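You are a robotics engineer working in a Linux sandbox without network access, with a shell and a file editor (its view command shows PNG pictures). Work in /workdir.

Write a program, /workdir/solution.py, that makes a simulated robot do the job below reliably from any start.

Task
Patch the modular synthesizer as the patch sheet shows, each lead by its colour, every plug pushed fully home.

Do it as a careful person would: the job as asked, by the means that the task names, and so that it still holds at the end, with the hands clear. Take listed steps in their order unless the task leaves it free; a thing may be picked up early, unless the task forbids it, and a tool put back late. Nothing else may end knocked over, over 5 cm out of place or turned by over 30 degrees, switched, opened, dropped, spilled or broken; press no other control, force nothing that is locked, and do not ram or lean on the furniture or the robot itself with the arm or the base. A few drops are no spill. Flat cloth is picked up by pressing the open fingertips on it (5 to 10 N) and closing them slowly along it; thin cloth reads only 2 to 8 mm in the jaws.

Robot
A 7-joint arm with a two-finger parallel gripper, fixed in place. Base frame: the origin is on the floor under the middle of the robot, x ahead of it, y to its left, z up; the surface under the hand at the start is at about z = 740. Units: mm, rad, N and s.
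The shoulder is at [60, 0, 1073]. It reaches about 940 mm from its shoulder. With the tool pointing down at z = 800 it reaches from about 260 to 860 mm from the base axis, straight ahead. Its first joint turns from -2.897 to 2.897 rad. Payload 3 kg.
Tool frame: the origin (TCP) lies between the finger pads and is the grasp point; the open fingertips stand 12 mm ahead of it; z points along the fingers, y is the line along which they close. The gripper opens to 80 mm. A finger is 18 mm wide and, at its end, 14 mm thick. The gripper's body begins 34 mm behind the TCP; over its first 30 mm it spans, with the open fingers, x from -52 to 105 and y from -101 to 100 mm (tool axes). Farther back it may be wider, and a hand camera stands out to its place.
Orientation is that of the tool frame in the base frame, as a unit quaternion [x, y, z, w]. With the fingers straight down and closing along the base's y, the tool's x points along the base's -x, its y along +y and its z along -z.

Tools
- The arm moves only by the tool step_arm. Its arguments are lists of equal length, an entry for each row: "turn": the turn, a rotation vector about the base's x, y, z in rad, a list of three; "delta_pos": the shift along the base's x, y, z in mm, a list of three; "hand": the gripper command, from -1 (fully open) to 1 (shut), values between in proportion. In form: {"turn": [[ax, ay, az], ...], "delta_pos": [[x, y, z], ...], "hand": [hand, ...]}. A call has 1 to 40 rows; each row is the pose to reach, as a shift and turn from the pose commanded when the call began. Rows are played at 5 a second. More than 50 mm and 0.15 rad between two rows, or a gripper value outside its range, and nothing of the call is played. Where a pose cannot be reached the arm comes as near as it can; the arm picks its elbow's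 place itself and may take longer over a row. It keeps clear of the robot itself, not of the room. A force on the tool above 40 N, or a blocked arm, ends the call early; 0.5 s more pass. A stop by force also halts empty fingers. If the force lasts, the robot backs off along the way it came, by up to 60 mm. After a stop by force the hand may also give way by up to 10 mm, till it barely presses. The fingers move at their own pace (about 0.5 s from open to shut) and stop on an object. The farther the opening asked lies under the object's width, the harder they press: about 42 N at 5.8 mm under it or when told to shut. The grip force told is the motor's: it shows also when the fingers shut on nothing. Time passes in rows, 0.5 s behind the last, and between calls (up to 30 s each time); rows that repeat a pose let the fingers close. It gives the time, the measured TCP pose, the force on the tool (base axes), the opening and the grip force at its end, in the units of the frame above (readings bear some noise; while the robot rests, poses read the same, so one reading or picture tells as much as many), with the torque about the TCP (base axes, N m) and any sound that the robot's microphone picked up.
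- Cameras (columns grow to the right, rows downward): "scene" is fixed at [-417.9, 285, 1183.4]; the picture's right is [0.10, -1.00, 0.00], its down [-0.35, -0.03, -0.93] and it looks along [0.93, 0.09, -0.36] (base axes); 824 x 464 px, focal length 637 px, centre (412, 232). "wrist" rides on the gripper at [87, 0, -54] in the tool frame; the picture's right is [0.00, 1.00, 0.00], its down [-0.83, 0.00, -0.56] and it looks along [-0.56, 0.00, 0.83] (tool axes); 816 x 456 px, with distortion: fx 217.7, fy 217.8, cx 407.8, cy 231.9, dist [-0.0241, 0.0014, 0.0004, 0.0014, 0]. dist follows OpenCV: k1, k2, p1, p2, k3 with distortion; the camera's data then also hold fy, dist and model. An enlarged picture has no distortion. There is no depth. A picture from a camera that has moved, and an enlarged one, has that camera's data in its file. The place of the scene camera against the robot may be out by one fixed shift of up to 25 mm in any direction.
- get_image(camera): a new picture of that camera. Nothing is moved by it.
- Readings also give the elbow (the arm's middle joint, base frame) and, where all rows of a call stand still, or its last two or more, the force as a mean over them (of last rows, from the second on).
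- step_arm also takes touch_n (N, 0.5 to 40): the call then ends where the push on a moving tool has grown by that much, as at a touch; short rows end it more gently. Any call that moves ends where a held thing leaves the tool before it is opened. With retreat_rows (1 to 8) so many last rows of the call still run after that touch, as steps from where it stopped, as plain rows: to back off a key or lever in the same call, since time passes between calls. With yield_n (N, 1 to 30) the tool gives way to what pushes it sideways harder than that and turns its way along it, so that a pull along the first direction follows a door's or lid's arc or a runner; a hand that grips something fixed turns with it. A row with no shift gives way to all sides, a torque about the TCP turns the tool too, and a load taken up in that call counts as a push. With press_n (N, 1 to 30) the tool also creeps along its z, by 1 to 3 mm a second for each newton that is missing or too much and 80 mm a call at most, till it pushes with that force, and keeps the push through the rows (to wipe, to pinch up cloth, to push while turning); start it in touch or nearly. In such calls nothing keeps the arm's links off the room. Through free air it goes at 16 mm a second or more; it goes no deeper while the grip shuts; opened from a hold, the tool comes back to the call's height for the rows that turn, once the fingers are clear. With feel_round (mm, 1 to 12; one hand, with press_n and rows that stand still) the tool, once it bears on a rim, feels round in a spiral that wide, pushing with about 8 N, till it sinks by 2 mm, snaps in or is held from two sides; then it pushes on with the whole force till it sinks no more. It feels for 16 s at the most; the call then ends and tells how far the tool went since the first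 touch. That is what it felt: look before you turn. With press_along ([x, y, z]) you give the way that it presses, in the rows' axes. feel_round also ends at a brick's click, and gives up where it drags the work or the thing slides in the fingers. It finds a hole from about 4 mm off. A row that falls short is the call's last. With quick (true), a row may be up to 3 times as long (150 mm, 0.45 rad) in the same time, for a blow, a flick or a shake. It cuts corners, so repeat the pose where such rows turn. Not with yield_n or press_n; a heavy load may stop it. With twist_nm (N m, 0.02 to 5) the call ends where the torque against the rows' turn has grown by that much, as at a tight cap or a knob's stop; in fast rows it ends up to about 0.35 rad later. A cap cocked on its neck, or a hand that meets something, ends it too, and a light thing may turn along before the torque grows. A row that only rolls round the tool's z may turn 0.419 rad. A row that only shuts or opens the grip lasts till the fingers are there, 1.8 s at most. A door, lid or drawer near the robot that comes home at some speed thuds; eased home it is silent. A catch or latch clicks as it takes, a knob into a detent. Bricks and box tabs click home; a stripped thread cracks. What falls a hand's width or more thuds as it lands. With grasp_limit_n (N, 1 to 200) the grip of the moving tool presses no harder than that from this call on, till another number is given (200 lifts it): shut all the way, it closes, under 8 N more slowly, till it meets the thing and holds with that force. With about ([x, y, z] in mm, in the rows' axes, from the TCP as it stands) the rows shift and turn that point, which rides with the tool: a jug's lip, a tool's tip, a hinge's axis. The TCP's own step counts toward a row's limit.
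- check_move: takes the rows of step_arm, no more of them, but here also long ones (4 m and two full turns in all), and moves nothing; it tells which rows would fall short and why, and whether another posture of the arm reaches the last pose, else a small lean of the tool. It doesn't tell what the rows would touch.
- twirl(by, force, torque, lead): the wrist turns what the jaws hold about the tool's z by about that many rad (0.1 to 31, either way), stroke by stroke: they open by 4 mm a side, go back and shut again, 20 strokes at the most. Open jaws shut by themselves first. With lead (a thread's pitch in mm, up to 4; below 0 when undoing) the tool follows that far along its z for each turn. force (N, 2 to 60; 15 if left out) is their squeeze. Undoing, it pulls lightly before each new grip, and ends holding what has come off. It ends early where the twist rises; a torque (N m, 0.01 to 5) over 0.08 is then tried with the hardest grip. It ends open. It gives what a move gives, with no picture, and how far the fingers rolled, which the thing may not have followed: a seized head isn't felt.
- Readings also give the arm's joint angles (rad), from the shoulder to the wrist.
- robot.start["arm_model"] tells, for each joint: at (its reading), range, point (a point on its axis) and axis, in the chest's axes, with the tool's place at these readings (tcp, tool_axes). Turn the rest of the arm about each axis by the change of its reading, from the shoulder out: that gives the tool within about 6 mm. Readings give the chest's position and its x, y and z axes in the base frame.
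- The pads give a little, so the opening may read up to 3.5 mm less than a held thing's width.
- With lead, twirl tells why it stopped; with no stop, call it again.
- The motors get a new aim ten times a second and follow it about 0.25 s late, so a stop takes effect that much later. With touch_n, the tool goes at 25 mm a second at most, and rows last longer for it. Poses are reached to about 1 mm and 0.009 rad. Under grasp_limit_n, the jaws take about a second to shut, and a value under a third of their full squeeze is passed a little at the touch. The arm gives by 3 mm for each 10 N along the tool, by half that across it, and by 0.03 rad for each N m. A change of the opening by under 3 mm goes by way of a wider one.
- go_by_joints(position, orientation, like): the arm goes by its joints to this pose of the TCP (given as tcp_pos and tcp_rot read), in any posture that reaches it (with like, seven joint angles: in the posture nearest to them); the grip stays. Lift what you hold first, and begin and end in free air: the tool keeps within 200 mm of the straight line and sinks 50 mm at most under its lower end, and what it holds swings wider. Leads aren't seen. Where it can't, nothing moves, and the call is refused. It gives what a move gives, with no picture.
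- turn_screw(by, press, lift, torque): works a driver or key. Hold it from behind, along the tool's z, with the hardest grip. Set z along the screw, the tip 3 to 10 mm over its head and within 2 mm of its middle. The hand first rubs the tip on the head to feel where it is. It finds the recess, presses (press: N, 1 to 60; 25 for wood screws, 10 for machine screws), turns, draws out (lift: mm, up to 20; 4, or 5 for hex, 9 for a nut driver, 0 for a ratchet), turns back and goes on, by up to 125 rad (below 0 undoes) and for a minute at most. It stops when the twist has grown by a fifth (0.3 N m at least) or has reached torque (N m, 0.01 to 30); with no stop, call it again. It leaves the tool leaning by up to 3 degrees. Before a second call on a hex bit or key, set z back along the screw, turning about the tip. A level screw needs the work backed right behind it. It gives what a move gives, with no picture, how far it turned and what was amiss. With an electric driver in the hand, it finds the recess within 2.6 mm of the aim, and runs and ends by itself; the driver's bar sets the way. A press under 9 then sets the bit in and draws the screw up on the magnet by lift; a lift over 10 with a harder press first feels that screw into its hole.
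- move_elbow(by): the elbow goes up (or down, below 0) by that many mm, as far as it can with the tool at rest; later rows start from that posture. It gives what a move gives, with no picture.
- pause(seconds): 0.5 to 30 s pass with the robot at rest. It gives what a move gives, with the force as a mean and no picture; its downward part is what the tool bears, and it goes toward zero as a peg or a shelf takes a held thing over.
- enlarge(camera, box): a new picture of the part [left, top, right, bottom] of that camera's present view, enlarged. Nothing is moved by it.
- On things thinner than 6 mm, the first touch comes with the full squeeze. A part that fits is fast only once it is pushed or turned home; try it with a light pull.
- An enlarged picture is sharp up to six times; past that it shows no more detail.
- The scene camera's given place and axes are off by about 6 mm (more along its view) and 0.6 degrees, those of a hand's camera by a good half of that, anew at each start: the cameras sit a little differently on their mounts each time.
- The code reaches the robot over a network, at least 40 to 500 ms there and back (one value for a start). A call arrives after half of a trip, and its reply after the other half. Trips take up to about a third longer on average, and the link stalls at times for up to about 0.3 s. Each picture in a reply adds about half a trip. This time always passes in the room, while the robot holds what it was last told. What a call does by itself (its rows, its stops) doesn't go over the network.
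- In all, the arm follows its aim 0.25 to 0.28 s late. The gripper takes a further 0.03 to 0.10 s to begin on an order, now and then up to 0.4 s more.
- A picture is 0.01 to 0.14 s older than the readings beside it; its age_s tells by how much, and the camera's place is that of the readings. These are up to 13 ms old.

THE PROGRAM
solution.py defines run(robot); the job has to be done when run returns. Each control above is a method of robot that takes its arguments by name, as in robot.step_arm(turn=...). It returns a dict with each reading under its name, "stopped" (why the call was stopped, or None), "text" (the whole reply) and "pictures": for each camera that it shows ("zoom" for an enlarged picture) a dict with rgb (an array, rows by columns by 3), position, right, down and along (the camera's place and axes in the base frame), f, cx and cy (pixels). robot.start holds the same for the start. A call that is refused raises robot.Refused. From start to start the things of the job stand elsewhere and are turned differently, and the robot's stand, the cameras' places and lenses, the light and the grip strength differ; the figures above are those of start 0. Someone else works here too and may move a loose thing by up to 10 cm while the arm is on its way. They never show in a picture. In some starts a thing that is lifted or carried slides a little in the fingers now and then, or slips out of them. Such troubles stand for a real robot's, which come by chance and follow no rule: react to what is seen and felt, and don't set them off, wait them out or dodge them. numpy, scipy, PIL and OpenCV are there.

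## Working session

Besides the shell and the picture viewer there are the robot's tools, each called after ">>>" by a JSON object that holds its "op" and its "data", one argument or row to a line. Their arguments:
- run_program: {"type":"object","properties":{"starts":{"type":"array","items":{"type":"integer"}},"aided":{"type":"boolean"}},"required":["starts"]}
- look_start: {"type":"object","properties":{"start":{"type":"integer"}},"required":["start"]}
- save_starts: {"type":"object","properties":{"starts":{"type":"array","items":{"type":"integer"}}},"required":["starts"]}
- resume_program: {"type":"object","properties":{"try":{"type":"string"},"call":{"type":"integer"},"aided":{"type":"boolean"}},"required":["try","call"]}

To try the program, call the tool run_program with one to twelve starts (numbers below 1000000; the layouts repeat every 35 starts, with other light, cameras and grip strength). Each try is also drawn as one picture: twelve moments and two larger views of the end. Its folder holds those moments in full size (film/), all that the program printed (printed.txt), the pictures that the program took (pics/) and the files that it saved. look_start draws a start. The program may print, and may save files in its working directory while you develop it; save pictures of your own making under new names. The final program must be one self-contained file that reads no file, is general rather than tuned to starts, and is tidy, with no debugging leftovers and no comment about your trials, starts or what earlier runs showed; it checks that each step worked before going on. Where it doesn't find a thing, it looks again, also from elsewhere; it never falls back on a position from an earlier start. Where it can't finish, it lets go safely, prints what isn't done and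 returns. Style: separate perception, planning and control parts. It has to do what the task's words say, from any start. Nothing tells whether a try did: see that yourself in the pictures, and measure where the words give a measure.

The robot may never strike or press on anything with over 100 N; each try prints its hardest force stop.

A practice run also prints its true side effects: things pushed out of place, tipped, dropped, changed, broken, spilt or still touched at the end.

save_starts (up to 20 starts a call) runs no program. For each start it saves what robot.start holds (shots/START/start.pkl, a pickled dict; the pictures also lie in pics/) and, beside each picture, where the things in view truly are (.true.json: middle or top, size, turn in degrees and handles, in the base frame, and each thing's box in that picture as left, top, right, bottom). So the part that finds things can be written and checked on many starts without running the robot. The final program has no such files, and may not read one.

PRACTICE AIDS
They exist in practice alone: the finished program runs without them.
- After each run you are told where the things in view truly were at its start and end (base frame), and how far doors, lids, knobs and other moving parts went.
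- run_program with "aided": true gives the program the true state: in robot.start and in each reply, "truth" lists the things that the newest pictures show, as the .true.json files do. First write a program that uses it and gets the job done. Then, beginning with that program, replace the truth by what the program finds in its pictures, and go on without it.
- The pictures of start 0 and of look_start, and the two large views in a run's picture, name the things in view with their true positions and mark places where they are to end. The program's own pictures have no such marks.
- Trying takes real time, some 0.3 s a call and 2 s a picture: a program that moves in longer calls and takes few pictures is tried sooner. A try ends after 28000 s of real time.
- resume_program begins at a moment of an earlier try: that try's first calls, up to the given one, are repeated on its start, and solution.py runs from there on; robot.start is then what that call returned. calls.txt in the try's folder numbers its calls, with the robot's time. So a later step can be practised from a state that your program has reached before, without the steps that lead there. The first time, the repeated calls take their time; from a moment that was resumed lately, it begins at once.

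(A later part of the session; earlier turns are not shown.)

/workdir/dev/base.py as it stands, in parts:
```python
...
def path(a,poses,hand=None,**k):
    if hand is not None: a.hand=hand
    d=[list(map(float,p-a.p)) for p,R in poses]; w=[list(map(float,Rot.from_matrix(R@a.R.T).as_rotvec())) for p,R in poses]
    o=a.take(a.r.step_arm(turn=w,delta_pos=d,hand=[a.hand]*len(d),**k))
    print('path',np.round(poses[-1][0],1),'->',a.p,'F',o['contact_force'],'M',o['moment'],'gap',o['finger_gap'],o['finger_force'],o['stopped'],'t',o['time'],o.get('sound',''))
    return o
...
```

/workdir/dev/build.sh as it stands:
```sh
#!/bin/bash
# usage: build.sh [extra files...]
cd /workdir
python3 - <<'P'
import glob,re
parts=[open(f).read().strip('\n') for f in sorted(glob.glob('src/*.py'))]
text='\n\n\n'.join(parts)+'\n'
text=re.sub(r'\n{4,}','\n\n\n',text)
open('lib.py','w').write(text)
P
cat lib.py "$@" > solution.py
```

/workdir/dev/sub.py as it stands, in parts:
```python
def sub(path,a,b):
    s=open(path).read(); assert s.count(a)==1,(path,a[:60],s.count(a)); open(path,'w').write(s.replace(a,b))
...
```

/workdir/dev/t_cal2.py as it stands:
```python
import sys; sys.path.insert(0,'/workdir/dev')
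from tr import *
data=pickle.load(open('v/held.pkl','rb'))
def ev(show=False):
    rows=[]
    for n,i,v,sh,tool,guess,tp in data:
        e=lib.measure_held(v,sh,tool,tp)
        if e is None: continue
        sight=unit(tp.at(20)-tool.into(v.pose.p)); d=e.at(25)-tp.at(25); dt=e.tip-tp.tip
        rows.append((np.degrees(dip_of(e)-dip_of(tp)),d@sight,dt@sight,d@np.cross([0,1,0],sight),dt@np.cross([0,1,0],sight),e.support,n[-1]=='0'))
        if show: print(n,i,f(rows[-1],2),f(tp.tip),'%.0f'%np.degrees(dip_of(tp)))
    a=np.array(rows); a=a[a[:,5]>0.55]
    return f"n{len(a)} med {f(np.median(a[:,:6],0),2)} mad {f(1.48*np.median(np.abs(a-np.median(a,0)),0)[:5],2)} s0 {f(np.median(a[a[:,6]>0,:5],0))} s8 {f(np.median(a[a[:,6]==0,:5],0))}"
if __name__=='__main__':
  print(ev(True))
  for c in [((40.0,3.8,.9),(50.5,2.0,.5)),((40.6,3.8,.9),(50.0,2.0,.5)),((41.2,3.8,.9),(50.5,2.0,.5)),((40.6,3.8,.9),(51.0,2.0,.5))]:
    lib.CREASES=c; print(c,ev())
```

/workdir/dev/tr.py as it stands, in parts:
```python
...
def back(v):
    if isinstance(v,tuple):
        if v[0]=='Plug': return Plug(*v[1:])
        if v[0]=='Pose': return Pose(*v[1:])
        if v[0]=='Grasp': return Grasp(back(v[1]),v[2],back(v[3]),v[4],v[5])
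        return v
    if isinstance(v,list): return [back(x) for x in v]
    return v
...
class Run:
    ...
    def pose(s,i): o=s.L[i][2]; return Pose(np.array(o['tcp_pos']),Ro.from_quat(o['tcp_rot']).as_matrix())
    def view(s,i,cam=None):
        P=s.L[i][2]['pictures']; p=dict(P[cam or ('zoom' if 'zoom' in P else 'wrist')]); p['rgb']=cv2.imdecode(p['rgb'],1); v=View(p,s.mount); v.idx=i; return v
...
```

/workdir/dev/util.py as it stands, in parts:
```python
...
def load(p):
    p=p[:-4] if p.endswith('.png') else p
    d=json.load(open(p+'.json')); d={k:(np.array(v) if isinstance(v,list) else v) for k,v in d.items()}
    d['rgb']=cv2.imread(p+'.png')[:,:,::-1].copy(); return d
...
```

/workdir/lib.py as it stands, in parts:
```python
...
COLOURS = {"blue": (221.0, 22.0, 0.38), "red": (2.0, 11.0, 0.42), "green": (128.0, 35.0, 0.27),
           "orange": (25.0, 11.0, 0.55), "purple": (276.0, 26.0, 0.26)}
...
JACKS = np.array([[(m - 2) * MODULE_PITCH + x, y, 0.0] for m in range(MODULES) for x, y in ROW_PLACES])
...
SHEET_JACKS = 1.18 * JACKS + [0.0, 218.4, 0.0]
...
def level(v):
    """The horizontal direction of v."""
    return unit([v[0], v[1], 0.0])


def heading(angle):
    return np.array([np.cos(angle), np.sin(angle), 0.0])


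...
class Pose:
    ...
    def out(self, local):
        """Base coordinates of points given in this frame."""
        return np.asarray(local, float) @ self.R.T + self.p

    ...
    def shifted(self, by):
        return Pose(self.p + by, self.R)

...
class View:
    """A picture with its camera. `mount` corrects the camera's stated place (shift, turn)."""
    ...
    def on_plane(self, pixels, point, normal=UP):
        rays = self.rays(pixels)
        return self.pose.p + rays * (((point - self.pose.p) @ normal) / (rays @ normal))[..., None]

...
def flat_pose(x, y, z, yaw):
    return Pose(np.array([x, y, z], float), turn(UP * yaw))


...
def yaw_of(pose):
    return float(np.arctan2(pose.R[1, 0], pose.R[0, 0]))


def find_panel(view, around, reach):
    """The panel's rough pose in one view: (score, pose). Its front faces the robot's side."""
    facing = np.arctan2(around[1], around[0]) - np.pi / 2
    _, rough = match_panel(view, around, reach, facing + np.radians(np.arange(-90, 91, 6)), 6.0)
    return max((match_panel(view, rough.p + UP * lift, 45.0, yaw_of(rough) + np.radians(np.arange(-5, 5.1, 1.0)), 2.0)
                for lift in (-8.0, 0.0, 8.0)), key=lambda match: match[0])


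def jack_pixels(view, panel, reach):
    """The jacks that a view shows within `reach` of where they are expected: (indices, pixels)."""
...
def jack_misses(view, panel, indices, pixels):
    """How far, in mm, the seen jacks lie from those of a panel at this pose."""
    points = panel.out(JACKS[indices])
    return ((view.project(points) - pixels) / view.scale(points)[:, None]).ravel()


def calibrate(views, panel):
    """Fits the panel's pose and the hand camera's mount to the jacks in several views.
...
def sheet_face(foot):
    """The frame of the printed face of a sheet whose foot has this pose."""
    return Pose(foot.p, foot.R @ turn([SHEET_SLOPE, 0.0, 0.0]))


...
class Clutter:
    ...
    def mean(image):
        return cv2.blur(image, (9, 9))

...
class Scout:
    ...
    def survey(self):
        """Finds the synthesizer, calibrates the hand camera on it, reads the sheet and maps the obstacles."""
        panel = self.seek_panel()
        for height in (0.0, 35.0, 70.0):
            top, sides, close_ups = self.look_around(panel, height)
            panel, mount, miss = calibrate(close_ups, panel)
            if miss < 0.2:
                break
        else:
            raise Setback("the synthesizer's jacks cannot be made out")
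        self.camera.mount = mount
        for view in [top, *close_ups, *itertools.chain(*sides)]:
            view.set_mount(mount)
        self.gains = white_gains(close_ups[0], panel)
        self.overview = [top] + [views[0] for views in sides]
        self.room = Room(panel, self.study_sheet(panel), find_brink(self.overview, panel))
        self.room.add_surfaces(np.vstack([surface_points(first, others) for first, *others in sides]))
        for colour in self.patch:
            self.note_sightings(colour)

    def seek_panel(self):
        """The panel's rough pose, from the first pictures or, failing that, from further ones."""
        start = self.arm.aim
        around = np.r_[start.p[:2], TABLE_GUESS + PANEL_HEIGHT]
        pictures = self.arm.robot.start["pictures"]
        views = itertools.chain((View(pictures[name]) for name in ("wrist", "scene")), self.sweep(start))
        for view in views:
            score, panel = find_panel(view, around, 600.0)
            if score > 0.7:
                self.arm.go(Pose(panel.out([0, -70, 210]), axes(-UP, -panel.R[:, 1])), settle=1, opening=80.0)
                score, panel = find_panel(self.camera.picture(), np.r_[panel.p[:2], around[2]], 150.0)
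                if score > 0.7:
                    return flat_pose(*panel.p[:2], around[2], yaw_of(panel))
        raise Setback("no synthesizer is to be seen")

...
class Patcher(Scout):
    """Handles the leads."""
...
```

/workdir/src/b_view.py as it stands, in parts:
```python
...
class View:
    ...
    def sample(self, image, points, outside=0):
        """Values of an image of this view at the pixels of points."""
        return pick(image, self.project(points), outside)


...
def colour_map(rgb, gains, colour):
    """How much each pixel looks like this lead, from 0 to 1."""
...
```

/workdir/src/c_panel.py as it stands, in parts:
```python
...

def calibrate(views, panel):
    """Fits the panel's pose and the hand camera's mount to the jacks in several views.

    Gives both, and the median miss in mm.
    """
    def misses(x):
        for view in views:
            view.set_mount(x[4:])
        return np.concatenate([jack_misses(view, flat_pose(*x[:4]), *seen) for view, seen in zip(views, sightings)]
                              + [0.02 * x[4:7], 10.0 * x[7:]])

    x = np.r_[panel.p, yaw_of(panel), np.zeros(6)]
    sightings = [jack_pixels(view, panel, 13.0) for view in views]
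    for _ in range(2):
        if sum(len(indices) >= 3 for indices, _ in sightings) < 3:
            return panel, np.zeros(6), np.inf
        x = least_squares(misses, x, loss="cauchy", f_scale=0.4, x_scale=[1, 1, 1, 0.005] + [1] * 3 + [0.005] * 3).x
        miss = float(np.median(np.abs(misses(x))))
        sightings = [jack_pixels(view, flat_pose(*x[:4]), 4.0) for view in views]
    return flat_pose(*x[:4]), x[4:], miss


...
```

```bash
cd /workdir; ls runs/042_start228 runs/042_start228/pics | head -100; cut -c1-170 runs/042_start228/calls.txt | head -60
```

```text
runs/042_start228:
calls.txt
film
film.png
pics
printed.txt
solution.py

runs/042_start228/pics:
000_scene.json
000_scene.png
000_wrist.json
000_wrist.png
002_wrist.json
002_wrist.png
004_wrist.json
004_wrist.png
005_zoom.json
005_zoom.png
008_zoom.json
008_zoom.png
009_wrist.json
009_wrist.png
012_wrist.json
012_wrist.png
014_wrist.json
014_wrist.png
017_zoom.json
017_zoom.png
018_wrist.json
018_wrist.png
020_wrist.json
020_wrist.png
022_wrist.json
022_wrist.png
025_wrist.json
025_wrist.png
026_zoom.json
026_zoom.png
028_zoom.json
028_zoom.png
029_wrist.json
029_wrist.png
032_wrist.json
032_wrist.png
034_wrist.json
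034_wrist.png
037_zoom.json
037_zoom.png
038_wrist.json
038_wrist.png
040_wrist.json
040_wrist.png
042_wrist.json
042_wrist.png
045_wrist.json
045_wrist.png
046_zoom.json
046_zoom.png
048_zoom.json
048_zoom.png
049_wrist.json
049_wrist.png
052_wrist.json
052_wrist.png
054_wrist.json
054_wrist.png
057_zoom.json
057_zoom.png
058_wrist.json
058_wrist.png
060_wrist.json
060_wrist.png
062_wrist.json
062_wrist.png
1 2.6 s step_arm
2 2.9 s get_image
3 4.5 s step_arm
4 4.8 s get_image
5 5.4 s enlarge
6 9.0 s step_arm
7 9.4 s enlarge
8 10.0 s get_image
9 11.4 s step_arm
10 11.8 s get_image
11 13.5 s step_arm
12 13.9 s get_image
13 19.8 s step_arm
14 20.1 s enlarge
15 20.7 s get_image
16 22.2 s step_arm
17 22.5 s get_image
18 24.2 s step_arm
19 24.5 s get_image
20 28.3 s step_arm
21 28.6 s get_image
22 29.2 s enlarge
23 32.8 s step_arm
24 33.2 s enlarge
25 33.8 s get_image
26 35.4 s step_arm
27 35.8 s get_image
28 37.5 s step_arm
29 37.9 s get_image
30 43.8 s step_arm
31 44.1 s enlarge
32 44.7 s get_image
33 46.2 s step_arm
34 46.5 s get_image
35 48.2 s step_arm
36 48.6 s get_image
37 52.3 s step_arm
38 52.6 s get_image
39 53.2 s enlarge
40 56.8 s step_arm
41 57.2 s enlarge
42 57.7 s get_image
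43 59.2 s step_arm
44 59.6 s get_image
45 61.2 s step_arm
46 61.6 s get_image
47 67.4 s step_arm
48 67.8 s enlarge
49 68.3 s get_image
50 70.0 s step_arm
51 70.3 s get_image
52 72.0 s step_arm
53 72.4 s get_image
```

View /workdir/runs/042_start228/film.png

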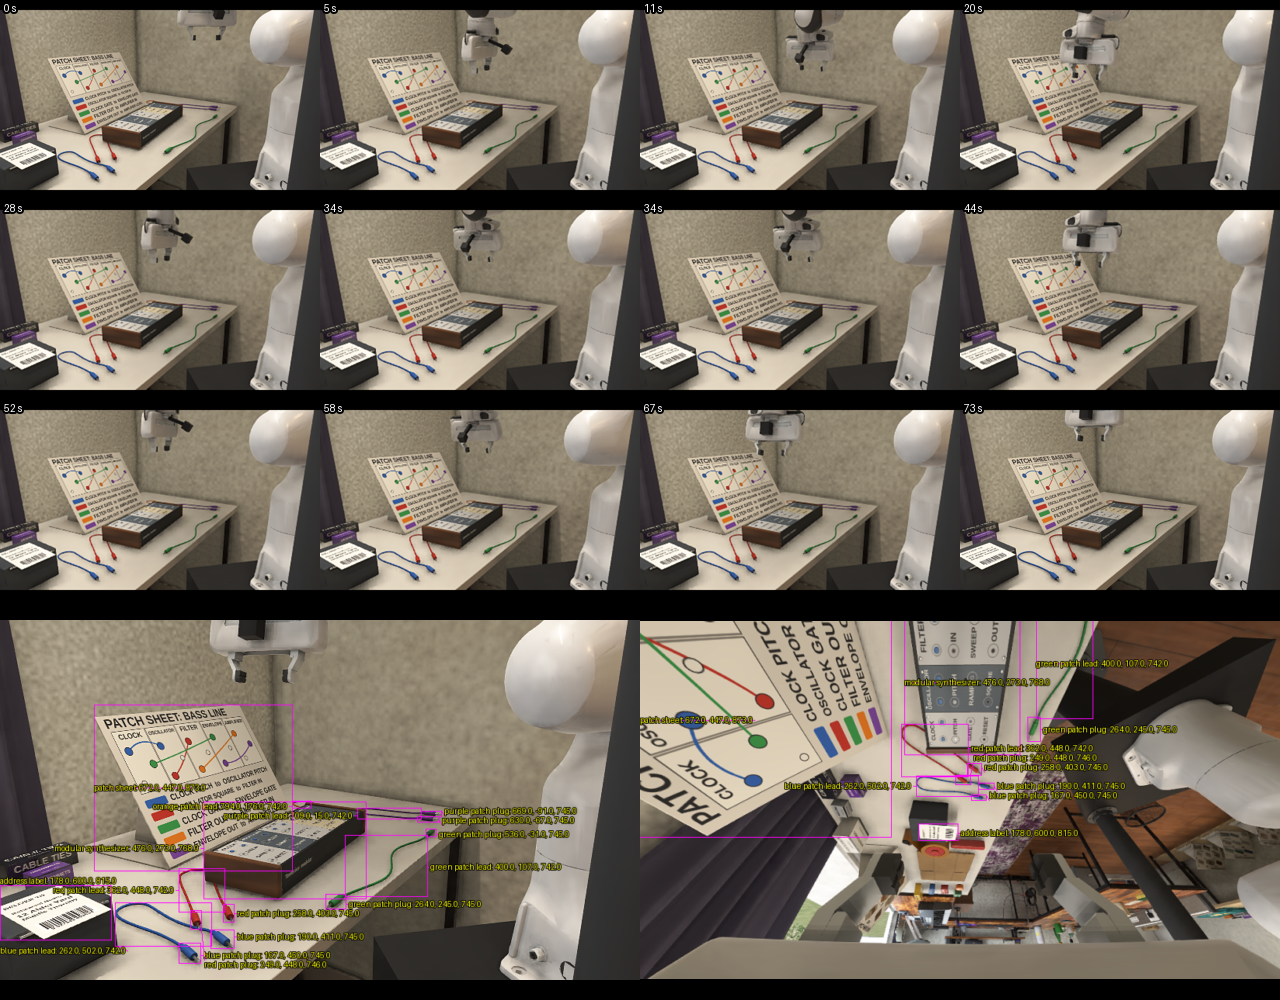

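```bash
cd /workdir; cat dev/util.py | head -60; cat dev/t_cal3.py | head -50; cat runs/042_start228/pics/005_zoom.json
```

```text
import json,cv2,numpy as np,sys
sys.path.insert(0,'/workdir/dev')
from base import *
def load(p):
    p=p[:-4] if p.endswith('.png') else p
    d=json.load(open(p+'.json')); d={k:(np.array(v) if isinstance(v,list) else v) for k,v in d.items()}
    d['rgb']=cv2.imread(p+'.png')[:,:,::-1].copy(); return d
def rect(pic,o,u,v,W,H,s):
    xs=(np.arange(int(W*s))+.5)/s-W/2; ys=H/2-(np.arange(int(H*s))+.5)/s
    P=o+xs[None,:,None]*u+ys[:,None,None]*v
    q=proj(pic,P).astype(np.float32)
    return cv2.remap(pic['rgb'],q[...,0]-.5,q[...,1]-.5,cv2.INTER_CUBIC)
def grid(im,W,H,s,d=10):
    im=im.copy()
    for x in range(-int(W/2)//d*d,int(W/2)+1,d):
        X=int((x+W/2)*s); cv2.line(im,(X,0),(X,6),(255,255,0),1)
        if x%(2*d)==0: cv2.putText(im,str(x),(X-10,18),0,.35,(255,255,0),1)
    for y in range(-int(H/2)//d*d,int(H/2)+1,d):
        Y=int((H/2-y)*s); cv2.line(im,(0,Y),(6,Y),(255,255,0),1); cv2.putText(im,str(y),(8,Y+4),0,.35,(255,255,0),1)
    return im
def save(f,im): cv2.imwrite(f,im[:,:,::-1])
def loadlog(run):
    import glob,pickle
    L=pickle.load(open(glob.glob(f'/workdir/runs/{run}/log.pkl')[0],'rb'))
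    for n,k,o,dt in L:
        for p in o.get('pictures',{}).values(): p['rgb']=cv2.imdecode(p['rgb'],1)
    return L
def draw_plug(V,plug,shade=None,im=None,k=3,reach=.4):
    import lib
    pts,out,parts=lib.plug_outline(plug,V.pose.p); px=V.project(pts)
    c=px.mean(0); h=int(V.scale(plug.middle)*34); 
    M=np.array([[1,0,h-c[0]],[0,1,h-c[1]]])*(200/h)*k/2
    n=int(200*k)
    im=cv2.warpAffine(V.rgb if im is None else im,M,(n,n),flags=cv2.INTER_CUBIC)
    f=lambda p:tuple((M@np.r_[p,1]*16).astype(int))
    if shade is not None:
        e,nn,cl=lib.find_edges(V,shade,plug,reach)
        for p in e[cl]: cv2.circle(im,f(p),32,(0,255,0),1,cv2.LINE_AA,4)
    for p in px: cv2.circle(im,f(p),14,(255,255,0),-1,cv2.LINE_AA,4)
    return im
from t_cal2 import *
for R in (5.45,5.35):
  for c1 in (40.0,40.2,40.4):
    for c2 in (49.8,50.1,50.4):
      lib.BARREL_RADIUS=R; lib.CREASES=((c1,3.8,.9),(c2,2.0,.5)); print(R,c1,c2,ev(),flush=True)
{"position": [377.4, 161.8, 1026.2], "right": [-0.7805, 0.6251, -0.0037], "down": [0.5145, 0.6457, 0.5642], "along": [0.3552, 0.4386, -0.8256], "f": 610.6, "cx": 398.5, "cy": 267.6, "age_s": 0.094}
```

```bash
cd /workdir; cat > dev/t_228.py <<'E'
import sys; sys.path.insert(0,'/workdir'); sys.path.insert(0,'/workdir/dev')
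from util import *
import lib
from lib import *
P='runs/042_start228/pics/'
pics={n:load(P+n) for n in ('000_wrist','000_scene','002_wrist')}
around=np.r_[514.4,220.8,792.]
for n,p in pics.items():
    s,pan=find_panel(View(p),around,600.); print(n,round(s,2),pan.p.round(1),np.degrees(yaw_of(pan)).round(1))
s,pan=find_panel(View(pics['002_wrist']),np.r_[pan.p[:2],792.],150.); print(s,pan.p,np.degrees(yaw_of(pan)))
panel=flat_pose(*pan.p[:2],792.,yaw_of(pan))
for trio in (('005','008','017'),('026','028','037'),('046','048','057')):
    vs=[View(load(P+n+'_zoom')) for n in trio]
    print(trio,[len(jack_pixels(v,panel,13.)[0]) for v in vs])
    for v in vs:
        i,px=jack_pixels(v,panel,13.); print('  ',i.tolist(),jack_misses(v,panel,i,px).reshape(-1,2).round(1).tolist())
    panel,mount,miss=calibrate(vs,panel); print(panel.p.round(1),np.degrees(yaw_of(panel)).round(2),mount.round(4),miss)
ims=[cv2.imread(P+n+'.png') for n in ('002_wrist','005_zoom','008_zoom','017_zoom')]
ims=[cv2.resize(i,(816,456)) for i in ims]
cv2.imwrite('v/x.png',np.vstack([np.hstack(ims[:2]),np.hstack(ims[2:])]))
E
python3 dev/t_228.py
```

```text
000_wrist 0.94 [481.3 283.1 784. ] -38.8
000_scene 0.93 [481.  282.3 784. ] -38.8
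002_wrist 0.9 [476.8 283.9 784. ] -37.8
0.9040142893791199 [475.12804319 282.68654336 784.        ] -38.23575348878232
('005', '008', '017') [15, 6, 5]
   [0, 1, 2, 3, 4, 5, 6, 7, 8, 9, 10, 11, 12, 13, 14] [[1.5, 3.2], [1.5, 3.7], [1.2, 3.7], [1.8, 3.6], [1.9, 4.1], [1.5, 4.2], [2.2, 4.0], [2.4, 4.5], [1.9, 4.6], [2.8, 4.3], [2.9, 4.9], [2.4, 5.0], [3.3, 4.8], [3.6, 5.3], [3.0, 5.5]]
   [9, 10, 11, 12, 13, 14] [[2.3, -10.7], [1.5, -9.1], [0.1, -10.2], [2.5, -8.3], [2.0, -7.4], [0.9, -7.9]]
   [1, 2, 3, 4, 5] [[-11.7, 4.2], [-11.8, 3.5], [-11.5, 4.9], [-12.1, 5.4], [-12.2, 4.5]]
[475.9 273.5 793. ] -38.24 [-4.8693e+00  5.2650e-01 -2.3859e+00  4.8000e-03  3.0000e-03 -5.9000e-03] 0.03794225686948183
('026', '028', '037') [15, 6, 4]
   [0, 1, 2, 3, 4, 5, 6, 7, 8, 9, 10, 11, 12, 13, 14] [[-2.7, -2.2], [-3.1, -2.1], [-2.8, -2.4], [-3.4, -1.7], [-3.8, -1.6], [-3.6, -2.0], [-3.9, -1.4], [-4.3, -1.2], [-4.3, -1.6], [-4.4, -1.0], [-4.8, -0.8], [-4.9, -1.1], [-4.8, -0.6], [-5.2, -0.4], [-5.4, -0.7]]
   [9, 10, 11, 12, 13, 14] [[-4.4, -2.6], [-4.6, -2.0], [-5.2, -2.1], [-4.1, -1.8], [-4.1, -1.5], [-4.6, -1.4]]
   [1, 2, 4, 5] [[-4.6, -1.8], [-4.1, -1.8], [-4.9, -2.7], [-4.4, -2.5]]
[475.8 273.3 791.4] -38.3 [-4.8070e+00 -2.9000e-03 -1.0122e+00  7.1000e-03  2.6000e-03 -5.1000e-03] 0.02438942822634814
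('046', '048', '057') [15, 6, 4]
   [0, 1, 2, 3, 4, 5, 6, 7, 8, 9, 10, 11, 12, 13, 14] [[-3.2, -3.4], [-3.5, -3.2], [-3.4, -3.5], [-3.7, -3.0], [-3.9, -2.8], [-3.9, -3.1], [-4.0, -2.7], [-4.2, -2.5], [-4.3, -2.7], [-4.2, -2.3], [-4.5, -2.1], [-4.6, -2.3], [-4.4, -1.9], [-4.7, -1.7], [-4.9, -1.9]]
   [9, 10, 11, 12, 13, 14] [[-4.9, -3.4], [-4.9, -3.0], [-5.3, -3.0], [-4.6, -3.0], [-4.5, -2.8], [-4.9, -2.6]]
   [1, 2, 4, 5] [[-4.6, -2.7], [-4.3, -2.8], [-4.9, -3.1], [-4.5, -3.1]]
[475.9 273.2 791.4] -38.3 [-4.8107e+00  1.8830e-01 -1.1105e+00  7.6000e-03  2.5000e-03 -5.3000e-03] 0.02388409232796665
```

```bash
cd /workdir; cat > /tmp/t.py <<'E'
import sys; sys.path.insert(0,'/workdir'); sys.path.insert(0,'/workdir/dev')
from util import *
from lib import *
P='runs/042_start228/pics/'
v=View(load(P+'004_wrist')); back=level(v.pose.R[:,2]); p=v.pose.p+157*back
panel=flat_pose(p[0],p[1],792.,np.arctan2(back[1],back[0])-np.pi/2); print(panel.p,np.degrees(yaw_of(panel)))
for trio in (('005','008','017'),('026','028','037'),('046','048','057')):
    vs=[View(load(P+n+'_zoom')) for n in trio]
    print([len(jack_pixels(v,panel,13.)[0]) for v in vs], calibrate(vs,panel)[2])
E
python3 /tmp/t.py; ls runs | tr '\n' ' '; cat dev/rec.py | head -40; cat dev/sv.py | head -40
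```

```text
[476.19304521 283.72022053 792.        ] -38.99518394568761
[15, 6, 0] inf
[15, 6, 0] inf
[15, 6, 0] inf
004_start0 005_start0 006_start0 006_start19 006_start30 006_start9 007_start0 008_start0 009_start0 010_start10 010_start13 010_start19 010_start20 010_start23 010_start30 010_start33 010_start4 010_start8 010_start9 011_start10 011_start11 011_start19 011_start20 011_start27 011_start30 011_start33 011_start8 012_start0 012_start8 013_start0 013_start8 014_start0 014_start8 015_start1 015_start2 016_start1 016_start28 016_start30 016_start33 017_start33 018_start33 019_start30 020_start30 021_start33 022_start33 023_start14 023_start15 023_start18 023_start26 023_start28 023_start3 023_start33 023_start7 024_start28 024_start33 025_start11 025_start14 025_start23 025_start30 026_start23 027_start14 028_start23 029_start51 029_start53 029_start58 029_start60 030_start46 030_start49 030_start58 030_start60 031_start46 031_start49 031_start58 031_start60 032_start93 032_start95 033_start106 033_start114 033_start134 033_start137 034_start134 034_start30 034_start49 034_start60 035_start134 035_start49 036_start134 036_start46 036_start49 036_start60 037_start134 037_start33 037_start46 037_start49 037_start53 037_start58 038_start107 038_start108 038_start112 038_start120 038_start131 038_start169 039_start105 039_start109 039_start110 039_start111 039_start113 039_start115 040_start117 040_start118 040_start122 040_start124 040_start125 040_start126 041_start127 041_start129 041_start132 041_start136 041_start139 041_start151 042_start200 042_start207 042_start214 042_start221 042_start228 042_start236 

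import pickle as _pk, time as _tm
class Recorder:
    def __init__(s,robot):
        s._r=robot; s.start=robot.start; s.Refused=robot.Refused; s.log=[]; s.trace=[]; s.calls=0; s.t0=_tm.time(); s._add('start',{},robot.start,0)
    def _add(s,name,k,o,dt):
        o=dict(o)
        if 'pictures' in o: o['pictures']={c:{**p,'rgb':cv2.imencode('.png',p['rgb'])[1]} for c,p in o['pictures'].items()}
        s.log.append((name,k,o,dt))
    def __getattr__(s,name):
        def f(**k):
            if s.log[-1][2].get('time',0)>s.log[0][2]['time']+2400: raise TimeoutError('dev limit')
            s.calls+=1; t=_tm.time(); o=getattr(s._r,name)(**k); s._add(name,k,o,_tm.time()-t); return o
        return f
    def save(s):
        [_pk.dump(s.log[k:k+100],open('log_%02d.pkl'%(k//100),'wb')) for k in range(0,len(s.log),100)]; _pk.dump(s.trace,open('trace.pkl','wb')); print('real time %.0f s, calls %d'%(_tm.time()-s.t0,len(s.log)))

def fmt(a): return np.array2string(np.asarray(a,float),precision=1,suppress_small=True,separator=',').replace(' ','')
def rep(arm,tag,P=None):
    o=arm.reading; extra=[l for l in o['text'].split('\n') if l.split(':')[0] not in('time','tcp_pos','tcp_rot','contact_force','moment','finger_gap','finger_force','joint angles','elbow','chest position','chest axes',"joints allow a turn about the tool's z of")]
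    print(tag,o['time'],fmt(arm.pose.p if P is None else P.into(arm.pose.p)),'e',fmt(arm.pose.p-arm.aim.p),'F',fmt(arm.force),'gap',arm.gap,o['finger_force'],[e[:150] for e in extra])
def tru(o,name):
    print('    ',[(t['centre'],t['yaw'],t['tilt'],t['foot_top_z']) for t in o.get('truth',[]) if name in t['name'] and 'yaw' in t])
def recorded(f):
    def run(robot):
        robot=Recorder(robot)
        try: f(robot)
        finally: robot.save()
    return run
import sys; sys.path.insert(0,'/workdir/dev'); sys.path.insert(0,'/workdir')
from util import loadlog,save,draw_plug
from lib import *
import time,pickle,os
np.set_printoptions(precision=2,suppress=True,linewidth=160)
STARTS=(8,10,11,19,20,30,33,27)
def survey(st):
    L=loadlog(f'011_start{st}'); s=L[0][2]
    P=[p for n,k,o,dt in L[1:] for c,p in o.get('pictures',{}).items()]
    f=f'/workdir/dev/calb{st}.pkl'
    zs=[View(P[i]) for i in(0,1,3,7)]
    if not os.path.exists(f):
        t=time.time(); sc,R=find_panel(View(s['pictures']['wrist']),np.r_[s['tcp_pos'][:2],792],500); R.p[2]=792
        zs=[View(P[i]) for i in(1,3,7)]
        panel,m,miss=calibrate(zs,R); print(st,panel.p,np.degrees(yaw_of(panel)),m,miss,[len(jack_pixels(z,panel,3)[0]) for z in zs],'%.1fs'%(time.time()-t))
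        g=white_gains(zs[0],panel); F=find_sheet(View(P[0],m),g,panel); print('   ',read_sheet(View(P[0],m),g,F))
        pickle.dump((panel.p,panel.R,m,F.p,F.R),open(f,'wb'))
    p,R,m,fp,fR=pickle.load(open(f,'rb')); panel=Pose(p,R)
    V=[View(p,m) for p in P]
    return dict(panel=panel,foot=Pose(fp,fR),mount=m,V=V,wide=[V[i] for i in(2,4,5,6,8,9,10)],gains=white_gains(V[1],panel))
```

```bash
cd /workdir; cat > /tmp/ed.py <<'E'
import sys; sys.path.insert(0,'dev')
from sub import sub
sub('src/c_panel.py','''def calibrate(views, panel):
    """Fits the panel's pose and the hand camera's mount to the jacks in several views.
''','''def centred_on_jacks(view, panel):
    """A roughly known panel, slid to where this view shows most of its jacks."""
    indices, pixels = jack_pixels(view, panel, 21.0)
    if not len(indices):
        return panel
    return panel.shifted(np.median(view.on_plane(pixels, panel.p) - panel.out(JACKS[indices]), axis=0))


def calibrate(views, panel):
    """Fits the panel's pose and the hand camera's mount to the jacks in several views, the first of the whole panel.
''')
sub('src/c_panel.py','''    x = np.r_[panel.p, yaw_of(panel), np.zeros(6)]
    sightings = [jack_pixels(view, panel, 13.0) for view in views]
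    for _ in range(2):
        if sum(len(indices) >= 3 for indices, _ in sightings) < 3:
            return panel, np.zeros(6), np.inf
        x = least_squares(misses, x, loss="cauchy", f_scale=0.4, x_scale''','''    panel = centred_on_jacks(views[0], panel)
    x = np.r_[panel.p, yaw_of(panel), np.zeros(6)]
    sightings = [jack_pixels(view, centred_on_jacks(view, panel), 9.0) for view in views]
    for loss in ("soft_l1", "cauchy"):
        if sum(len(indices) >= 3 for indices, _ in sightings) < 3:
            return panel, np.zeros(6), np.inf
        x = least_squares(misses, x, loss=loss, f_scale=0.4, x_scale''')
sub('src/q_scout.py','''        panel = self.seek_panel()
        for height in (0.0, 35.0, 70.0):
            top,''','''        start = self.arm.aim
        for height in (0.0, 35.0, 70.0):
            panel = self.seek_panel(start)
            top,''')
sub('src/q_scout.py','''    def seek_panel(self):
        """The panel's rough pose, from the first pictures or, failing that, from further ones."""
        start = self.arm.aim
''','''    def seek_panel(self, start):
        """The panel's rough pose, from the first pictures or, failing that, from further ones about the pose `start`."""
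''')
E
cp solution.py dev/sol_042.py; python3 /tmp/ed.py && dev/build.sh; cat > dev/t_calall.py <<'E'
import sys,glob,time; sys.path.insert(0,'/workdir'); sys.path.insert(0,'/workdir/dev')
from util import *
from lib import *
import sol_042 as old
rng=np.random.default_rng(int(sys.argv[1]))
runs=[r for r in sorted(glob.glob('runs/0*')) if r[5:8] in ('023','029','032','033','038','039','040','041','042')][int(sys.argv[1])::2]
for r in runs:
    zs=sorted(glob.glob(r+'/pics/*_zoom.png'))[:3]; ws=sorted(glob.glob(r+'/pics/*_wrist.png'))
    if len(zs)<3: continue
    pics=[load(z) for z in zs]
    v=View(pics[0]); back=level(v.pose.R[:,2]); p=v.pose.p+157*back
    panel=flat_pose(p[0],p[1],792.,np.arctan2(back[1],back[0])-np.pi/2)
    t=time.time(); a,m,miss=calibrate([View(q) for q in pics],panel); dt=time.time()-t
    b,m0,miss0=old.calibrate([old.View(q) for q in pics],old.Pose(panel.p,panel.R))
    worst=0;bad=0
    for k in range(4):
        d=heading(rng.uniform(0,6.3))*11
        c,m1,miss1=calibrate([View(q) for q in pics],flat_pose(*(panel.p+d),yaw_of(panel)+rng.choice([-1,1])*0.02))
        if miss1>.2: bad+=1
        else: worst=max(worst,np.linalg.norm(c.p-a.p))
    print(r[5:],'rough off %.1f'%np.linalg.norm((a.p-panel.p)[:2]),'z %.1f'%a.p[2],'mount',m[:3].round(1),(m[3:]*1e3).round(0),'miss %.3f old %.3f diff %.2f'%(miss,miss0,np.linalg.norm(a.p-b.p)),'| perturbed bad',bad,'worst %.2f'%worst,'%.1fs'%dt,flush=True)
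E
(python3 dev/t_calall.py 0 > /tmp/c0.txt 2>&1 &) ; python3 dev/t_calall.py 1 > /tmp/c1.txt 2>&1; sleep 15; cat /tmp/c0.txt /tmp/c1.txt
```

```text
023_start14 rough off 4.9 z 791.3 mount [-0.6 -2.7  2. ] [-2.  3. -1.] miss 0.034 old 0.034 diff 0.00 | perturbed bad 0 worst 0.00 0.4s
023_start18 rough off 5.0 z 791.4 mount [ 0.4 -3.1  2.3] [-1. -4.  2.] miss 0.033 old 0.033 diff 0.00 | perturbed bad 0 worst 0.00 0.4s
023_start28 rough off 4.7 z 793.5 mount [-0.9 -1.6 -5.7] [-4. -3.  8.] miss 0.027 old 0.027 diff 0.00 | perturbed bad 0 worst 0.00 0.4s
023_start33 rough off 7.2 z 791.1 mount [ 4.6 -4.5  7.2] [ 8.  1. -2.] miss 0.028 old 0.028 diff 0.00 | perturbed bad 0 worst 0.00 0.4s
029_start51 rough off 6.7 z 793.3 mount [ 1.5 -2.1 -2.9] [ 4. -4. -2.] miss 0.036 old 0.036 diff 0.00 | perturbed bad 0 worst 0.00 0.4s
029_start58 rough off 8.7 z 791.3 mount [-0.9 -1.7 -0.6] [-1.  3.  1.] miss 0.023 old 0.023 diff 0.00 | perturbed bad 0 worst 0.00 0.4s
032_start93 rough off 6.6 z 792.1 mount [ 2.8 -4.2  4. ] [ 6. -1. -1.] miss 0.036 old 0.036 diff 0.00 | perturbed bad 0 worst 0.00 0.4s
033_start106 rough off 6.3 z 792.6 mount [ 0.3  0.7 -0.6] [6. 3. 2.] miss 0.023 old 0.023 diff 0.00 | perturbed bad 0 worst 0.00 0.3s
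033_start134 rough off 9.8 z 792.3 mount [-1.  -0.7 -1.5] [3. 9. 6.] miss 0.033 old 0.033 diff 0.00 | perturbed bad 0 worst 0.00 0.4s
038_start107 rough off 2.3 z 792.5 mount [-0.6 -0.1  7.7] [-3. -0.  5.] miss 0.020 old 0.020 diff 0.00 | perturbed bad 0 worst 0.00 0.4s
038_start112 rough off 8.3 z 790.3 mount [-2.7 -0.7  0.7] [-0. -3. -5.] miss 0.028 old 0.028 diff 0.00 | perturbed bad 0 worst 0.00 0.4s
038_start131 rough off 7.8 z 790.5 mount [-0.3 -4.1  2.1] [-2. -3. -1.] miss 0.033 old 0.033 diff 0.00 | perturbed bad 0 worst 0.00 0.5s
039_start105 rough off 11.3 z 792.3 mount [-1.8 -1.3 -1.7] [-4. -2.  1.] miss 0.027 old 0.027 diff 0.00 | perturbed bad 0 worst 0.00 0.4s
039_start110 rough off 7.4 z 791.4 mount [-2.1 -2.4 -4.8] [-2. -2.  5.] miss 0.031 old 0.031 diff 0.00 | perturbed bad 0 worst 0.00 0.4s
039_start113 rough off 4.7 z 791.6 mount [ 2.2 -1.4  4.2] [ 4. -2.  5.] miss 0.029 old 0.029 diff 0.00 | perturbed bad 0 worst 0.00 0.3s
040_start117 rough off 3.1 z 792.2 mount [ 2.2 -2.3  2.2] [-6.  0.  1.] miss 0.030 old 0.030 diff 0.00 | perturbed bad 0 worst 0.00 0.3s
040_start122 rough off 4.0 z 792.0 mount [-2.5  2.7  3.7] [-2. -3. -3.] miss 0.034 old 0.034 diff 0.00 | perturbed bad 0 worst 0.00 0.3s
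040_start125 rough off 6.7 z 791.9 mount [0.3 0.2 1.3] [2. 1. 3.] miss 0.021 old 0.021 diff 0.00 | perturbed bad 0 worst 0.00 0.3s
041_start127 rough off 5.6 z 791.3 mount [-0.2 -1.2 -3.6] [-1. -1. -5.] miss 0.026 old 0.026 diff 0.00 | perturbed bad 0 worst 0.00 0.4s
041_start132 rough off 5.2 z 792.1 mount [-2.3  0.1  1.4] [ 5.  1. -1.] miss 0.031 old 0.032 diff 0.00 | perturbed bad 0 worst 0.00 0.4s
041_start139 rough off 4.4 z 790.9 mount [2.  0.5 8.3] [-3.  1.  2.] miss 0.029 old 0.028 diff 0.00 | perturbed bad 0 worst 0.00 0.4s
042_start200 rough off 2.9 z 791.9 mount [-3.  -0.5  5.5] [ 3. -1.  3.] miss 0.035 old 0.035 diff 0.00 | perturbed bad 0 worst 0.00 0.3s
042_start214 rough off 9.6 z 791.9 mount [ 0.8 -2.3 -2.8] [ 0. -4. -4.] miss 0.031 old 0.031 diff 0.00 | perturbed bad 0 worst 0.00 0.4s
042_start228 rough off 10.3 z 793.0 mount [-4.9  0.5 -2.4] [ 5.  3. -6.] miss 0.038 old inf diff 10.37 | perturbed bad 0 worst 0.00 0.4s
023_start15 rough off 4.2 z 791.0 mount [-1.8 -2.3 -4.7] [-9.  2.  3.] miss 0.033 old 0.033 diff 0.00 | perturbed bad 0 worst 0.00 0.4s
023_start26 rough off 7.5 z 793.4 mount [-4.4  2.1  2.2] [ 8. -7.  3.] miss 0.034 old 0.034 diff 0.00 | perturbed bad 0 worst 0.00 0.4s
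023_start3 rough off 0.6 z 792.7 mount [ 0.5  1.2 10.5] [-7.  3. -0.] miss 0.029 old 0.029 diff 0.00 | perturbed bad 0 worst 0.00 0.4s
023_start7 rough off 5.4 z 793.7 mount [ 1.7 -0.1 -0.8] [4. 5. 1.] miss 0.027 old 0.027 diff 0.00 | perturbed bad 0 worst 0.00 0.4s
029_start53 rough off 0.6 z 792.3 mount [ 1.2 -0.8  1.5] [ 0. -4. -4.] miss 0.022 old 0.022 diff 0.00 | perturbed bad 0 worst 0.00 0.4s
029_start60 rough off 8.1 z 792.9 mount [ 1.8  1.4 -7. ] [-1.  4. -2.] miss 0.031 old 0.031 diff 0.00 | perturbed bad 0 worst 0.00 0.4s
032_start95 rough off 2.7 z 791.4 mount [ 1.4  0.6 -0.4] [-4. -5.  0.] miss 0.028 old 0.028 diff 0.00 | perturbed bad 0 worst 0.00 0.4s
033_start114 rough off 5.5 z 790.9 mount [-2.1 -0.5  0.2] [-5.  2.  7.] miss 0.024 old 0.024 diff 0.00 | perturbed bad 0 worst 0.00 0.4s
033_start137 rough off 4.5 z 792.7 mount [0.4 0.2 8.6] [-1. -5.  6.] miss 0.032 old 0.032 diff 0.00 | perturbed bad 0 worst 0.00 0.3s
038_start108 rough off 10.0 z 791.7 mount [-1.2 -1.5 -4.3] [ 2. -5. -7.] miss 0.039 old 0.039 diff 0.00 | perturbed bad 0 worst 0.00 0.4s
038_start120 rough off 8.2 z 791.5 mount [ 2.2 -0.1 -6.9] [7. 3. 2.] miss 0.027 old 0.027 diff 0.00 | perturbed bad 0 worst 0.00 0.4s
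038_start169 rough off 4.8 z 791.8 mount [-1.8  2.2 -0.3] [ 2.  4. -4.] miss 0.024 old 0.024 diff 0.00 | perturbed bad 0 worst 0.00 0.4s
039_start109 rough off 3.3 z 792.0 mount [-1.4 -1.   2.5] [-5. -0. -4.] miss 0.031 old 0.031 diff 0.00 | perturbed bad 0 worst 0.00 0.3s
039_start111 rough off 5.6 z 791.8 mount [ 3.3 -1.   4.9] [10. -6.  5.] miss 0.028 old 0.029 diff 0.00 | perturbed bad 0 worst 0.00 0.4s
039_start115 rough off 3.3 z 791.1 mount [ 1.4 -0.4  2.3] [ 8.  5. -6.] miss 0.024 old 0.024 diff 0.00 | perturbed bad 0 worst 0.00 0.3s
040_start118 rough off 9.2 z 792.6 mount [ 0.9 -1.5 -2.1] [ 1. -1. -3.] miss 0.027 old 0.027 diff 0.00 | perturbed bad 0 worst 0.00 0.4s
040_start124 rough off 10.2 z 791.1 mount [-1.2 -2.2 -6.7] [ 0. -5. -3.] miss 0.030 old 0.031 diff 0.00 | perturbed bad 0 worst 0.00 0.4s
040_start126 rough off 10.9 z 792.4 mount [ 3.  -5.5  1.4] [-0.  3.  3.] miss 0.028 old inf diff 10.91 | perturbed bad 0 worst 0.00 0.3s
041_start129 rough off 5.0 z 791.6 mount [-1.2 -3.8 -0.1] [-2.  0. -3.] miss 0.035 old 0.035 diff 0.00 | perturbed bad 0 worst 0.00 0.4s
041_start136 rough off 8.0 z 791.8 mount [-0.6 -3.4 -6.6] [-4. -4. -1.] miss 0.029 old 0.029 diff 0.00 | perturbed bad 0 worst 0.00 0.3s
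041_start151 rough off 5.0 z 793.2 mount [-0.9  0.7 -3.5] [-5.  2.  4.] miss 0.027 old 0.027 diff 0.00 | perturbed bad 0 worst 0.00 0.4s
042_start207 rough off 7.1 z 791.6 mount [ 2.7 -0.8 -4.7] [ 0.  6. -3.] miss 0.035 old 0.035 diff 0.00 | perturbed bad 0 worst 0.00 0.4s
042_start221 rough off 4.2 z 793.7 mount [-0.1  3.2 -1.1] [ 0. -3. -3.] miss 0.032 old 0.032 diff 0.00 | perturbed bad 0 worst 0.00 0.4s
042_start236 rough off 7.0 z 790.2 mount [-1.7 -1.4 -1.7] [-1.  2. -1.] miss 0.027 old 0.027 diff 0.00 | perturbed bad 0 worst 0.00 0.4s
```

```bash
cd /workdir; cat > dev/x_survey.py <<'E'


def run(robot):
    import time
    g = globals()
    scores, fp, cal, rs = [], g["find_panel"], g["calibrate"], g["read_sheet"]
    def find_panel(*a):
        s, p = fp(*a); scores.append(round(s, 2)); return s, p
    def calibrate(*a):
        r = cal(*a); scores.append("miss %.3f" % r[2]); return r
    def read_sheet(view, gains, foot):
        spot = 4.0 * np.array([[0, 0, 0], [1, 1, 0], [1, -1, 0], [-1, 1, 0], [-1, -1, 0]]) / np.sqrt(2)
        d = [np.sort(view.sample(colour_map(view.rgb, gains, c), sheet_face(foot).out(SHEET_JACKS[:, None] + spot)).mean(1)) for c in COLOURS]
        scores.append("discs %.2f/%.2f" % (min(x[-2] for x in d), max(x[-3] for x in d)))
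        return rs(view, gains, foot)
    g.update(find_panel=find_panel, calibrate=calibrate, read_sheet=read_sheet)
    p = Patcher(robot)
    try:
        p.survey()
        print(scores, "".join(c[0] + "%d.%d " % j for c, j in p.patch.items()), p.gains.round(2), [len(p.sightings[c]) for c in p.patch], p.room.others.n)
    except Setback as e:
        print("FAIL", e, scores)
E
dev/build.sh dev/x_survey.py; python3 -c "import solution"
```

```text
(no output)
```

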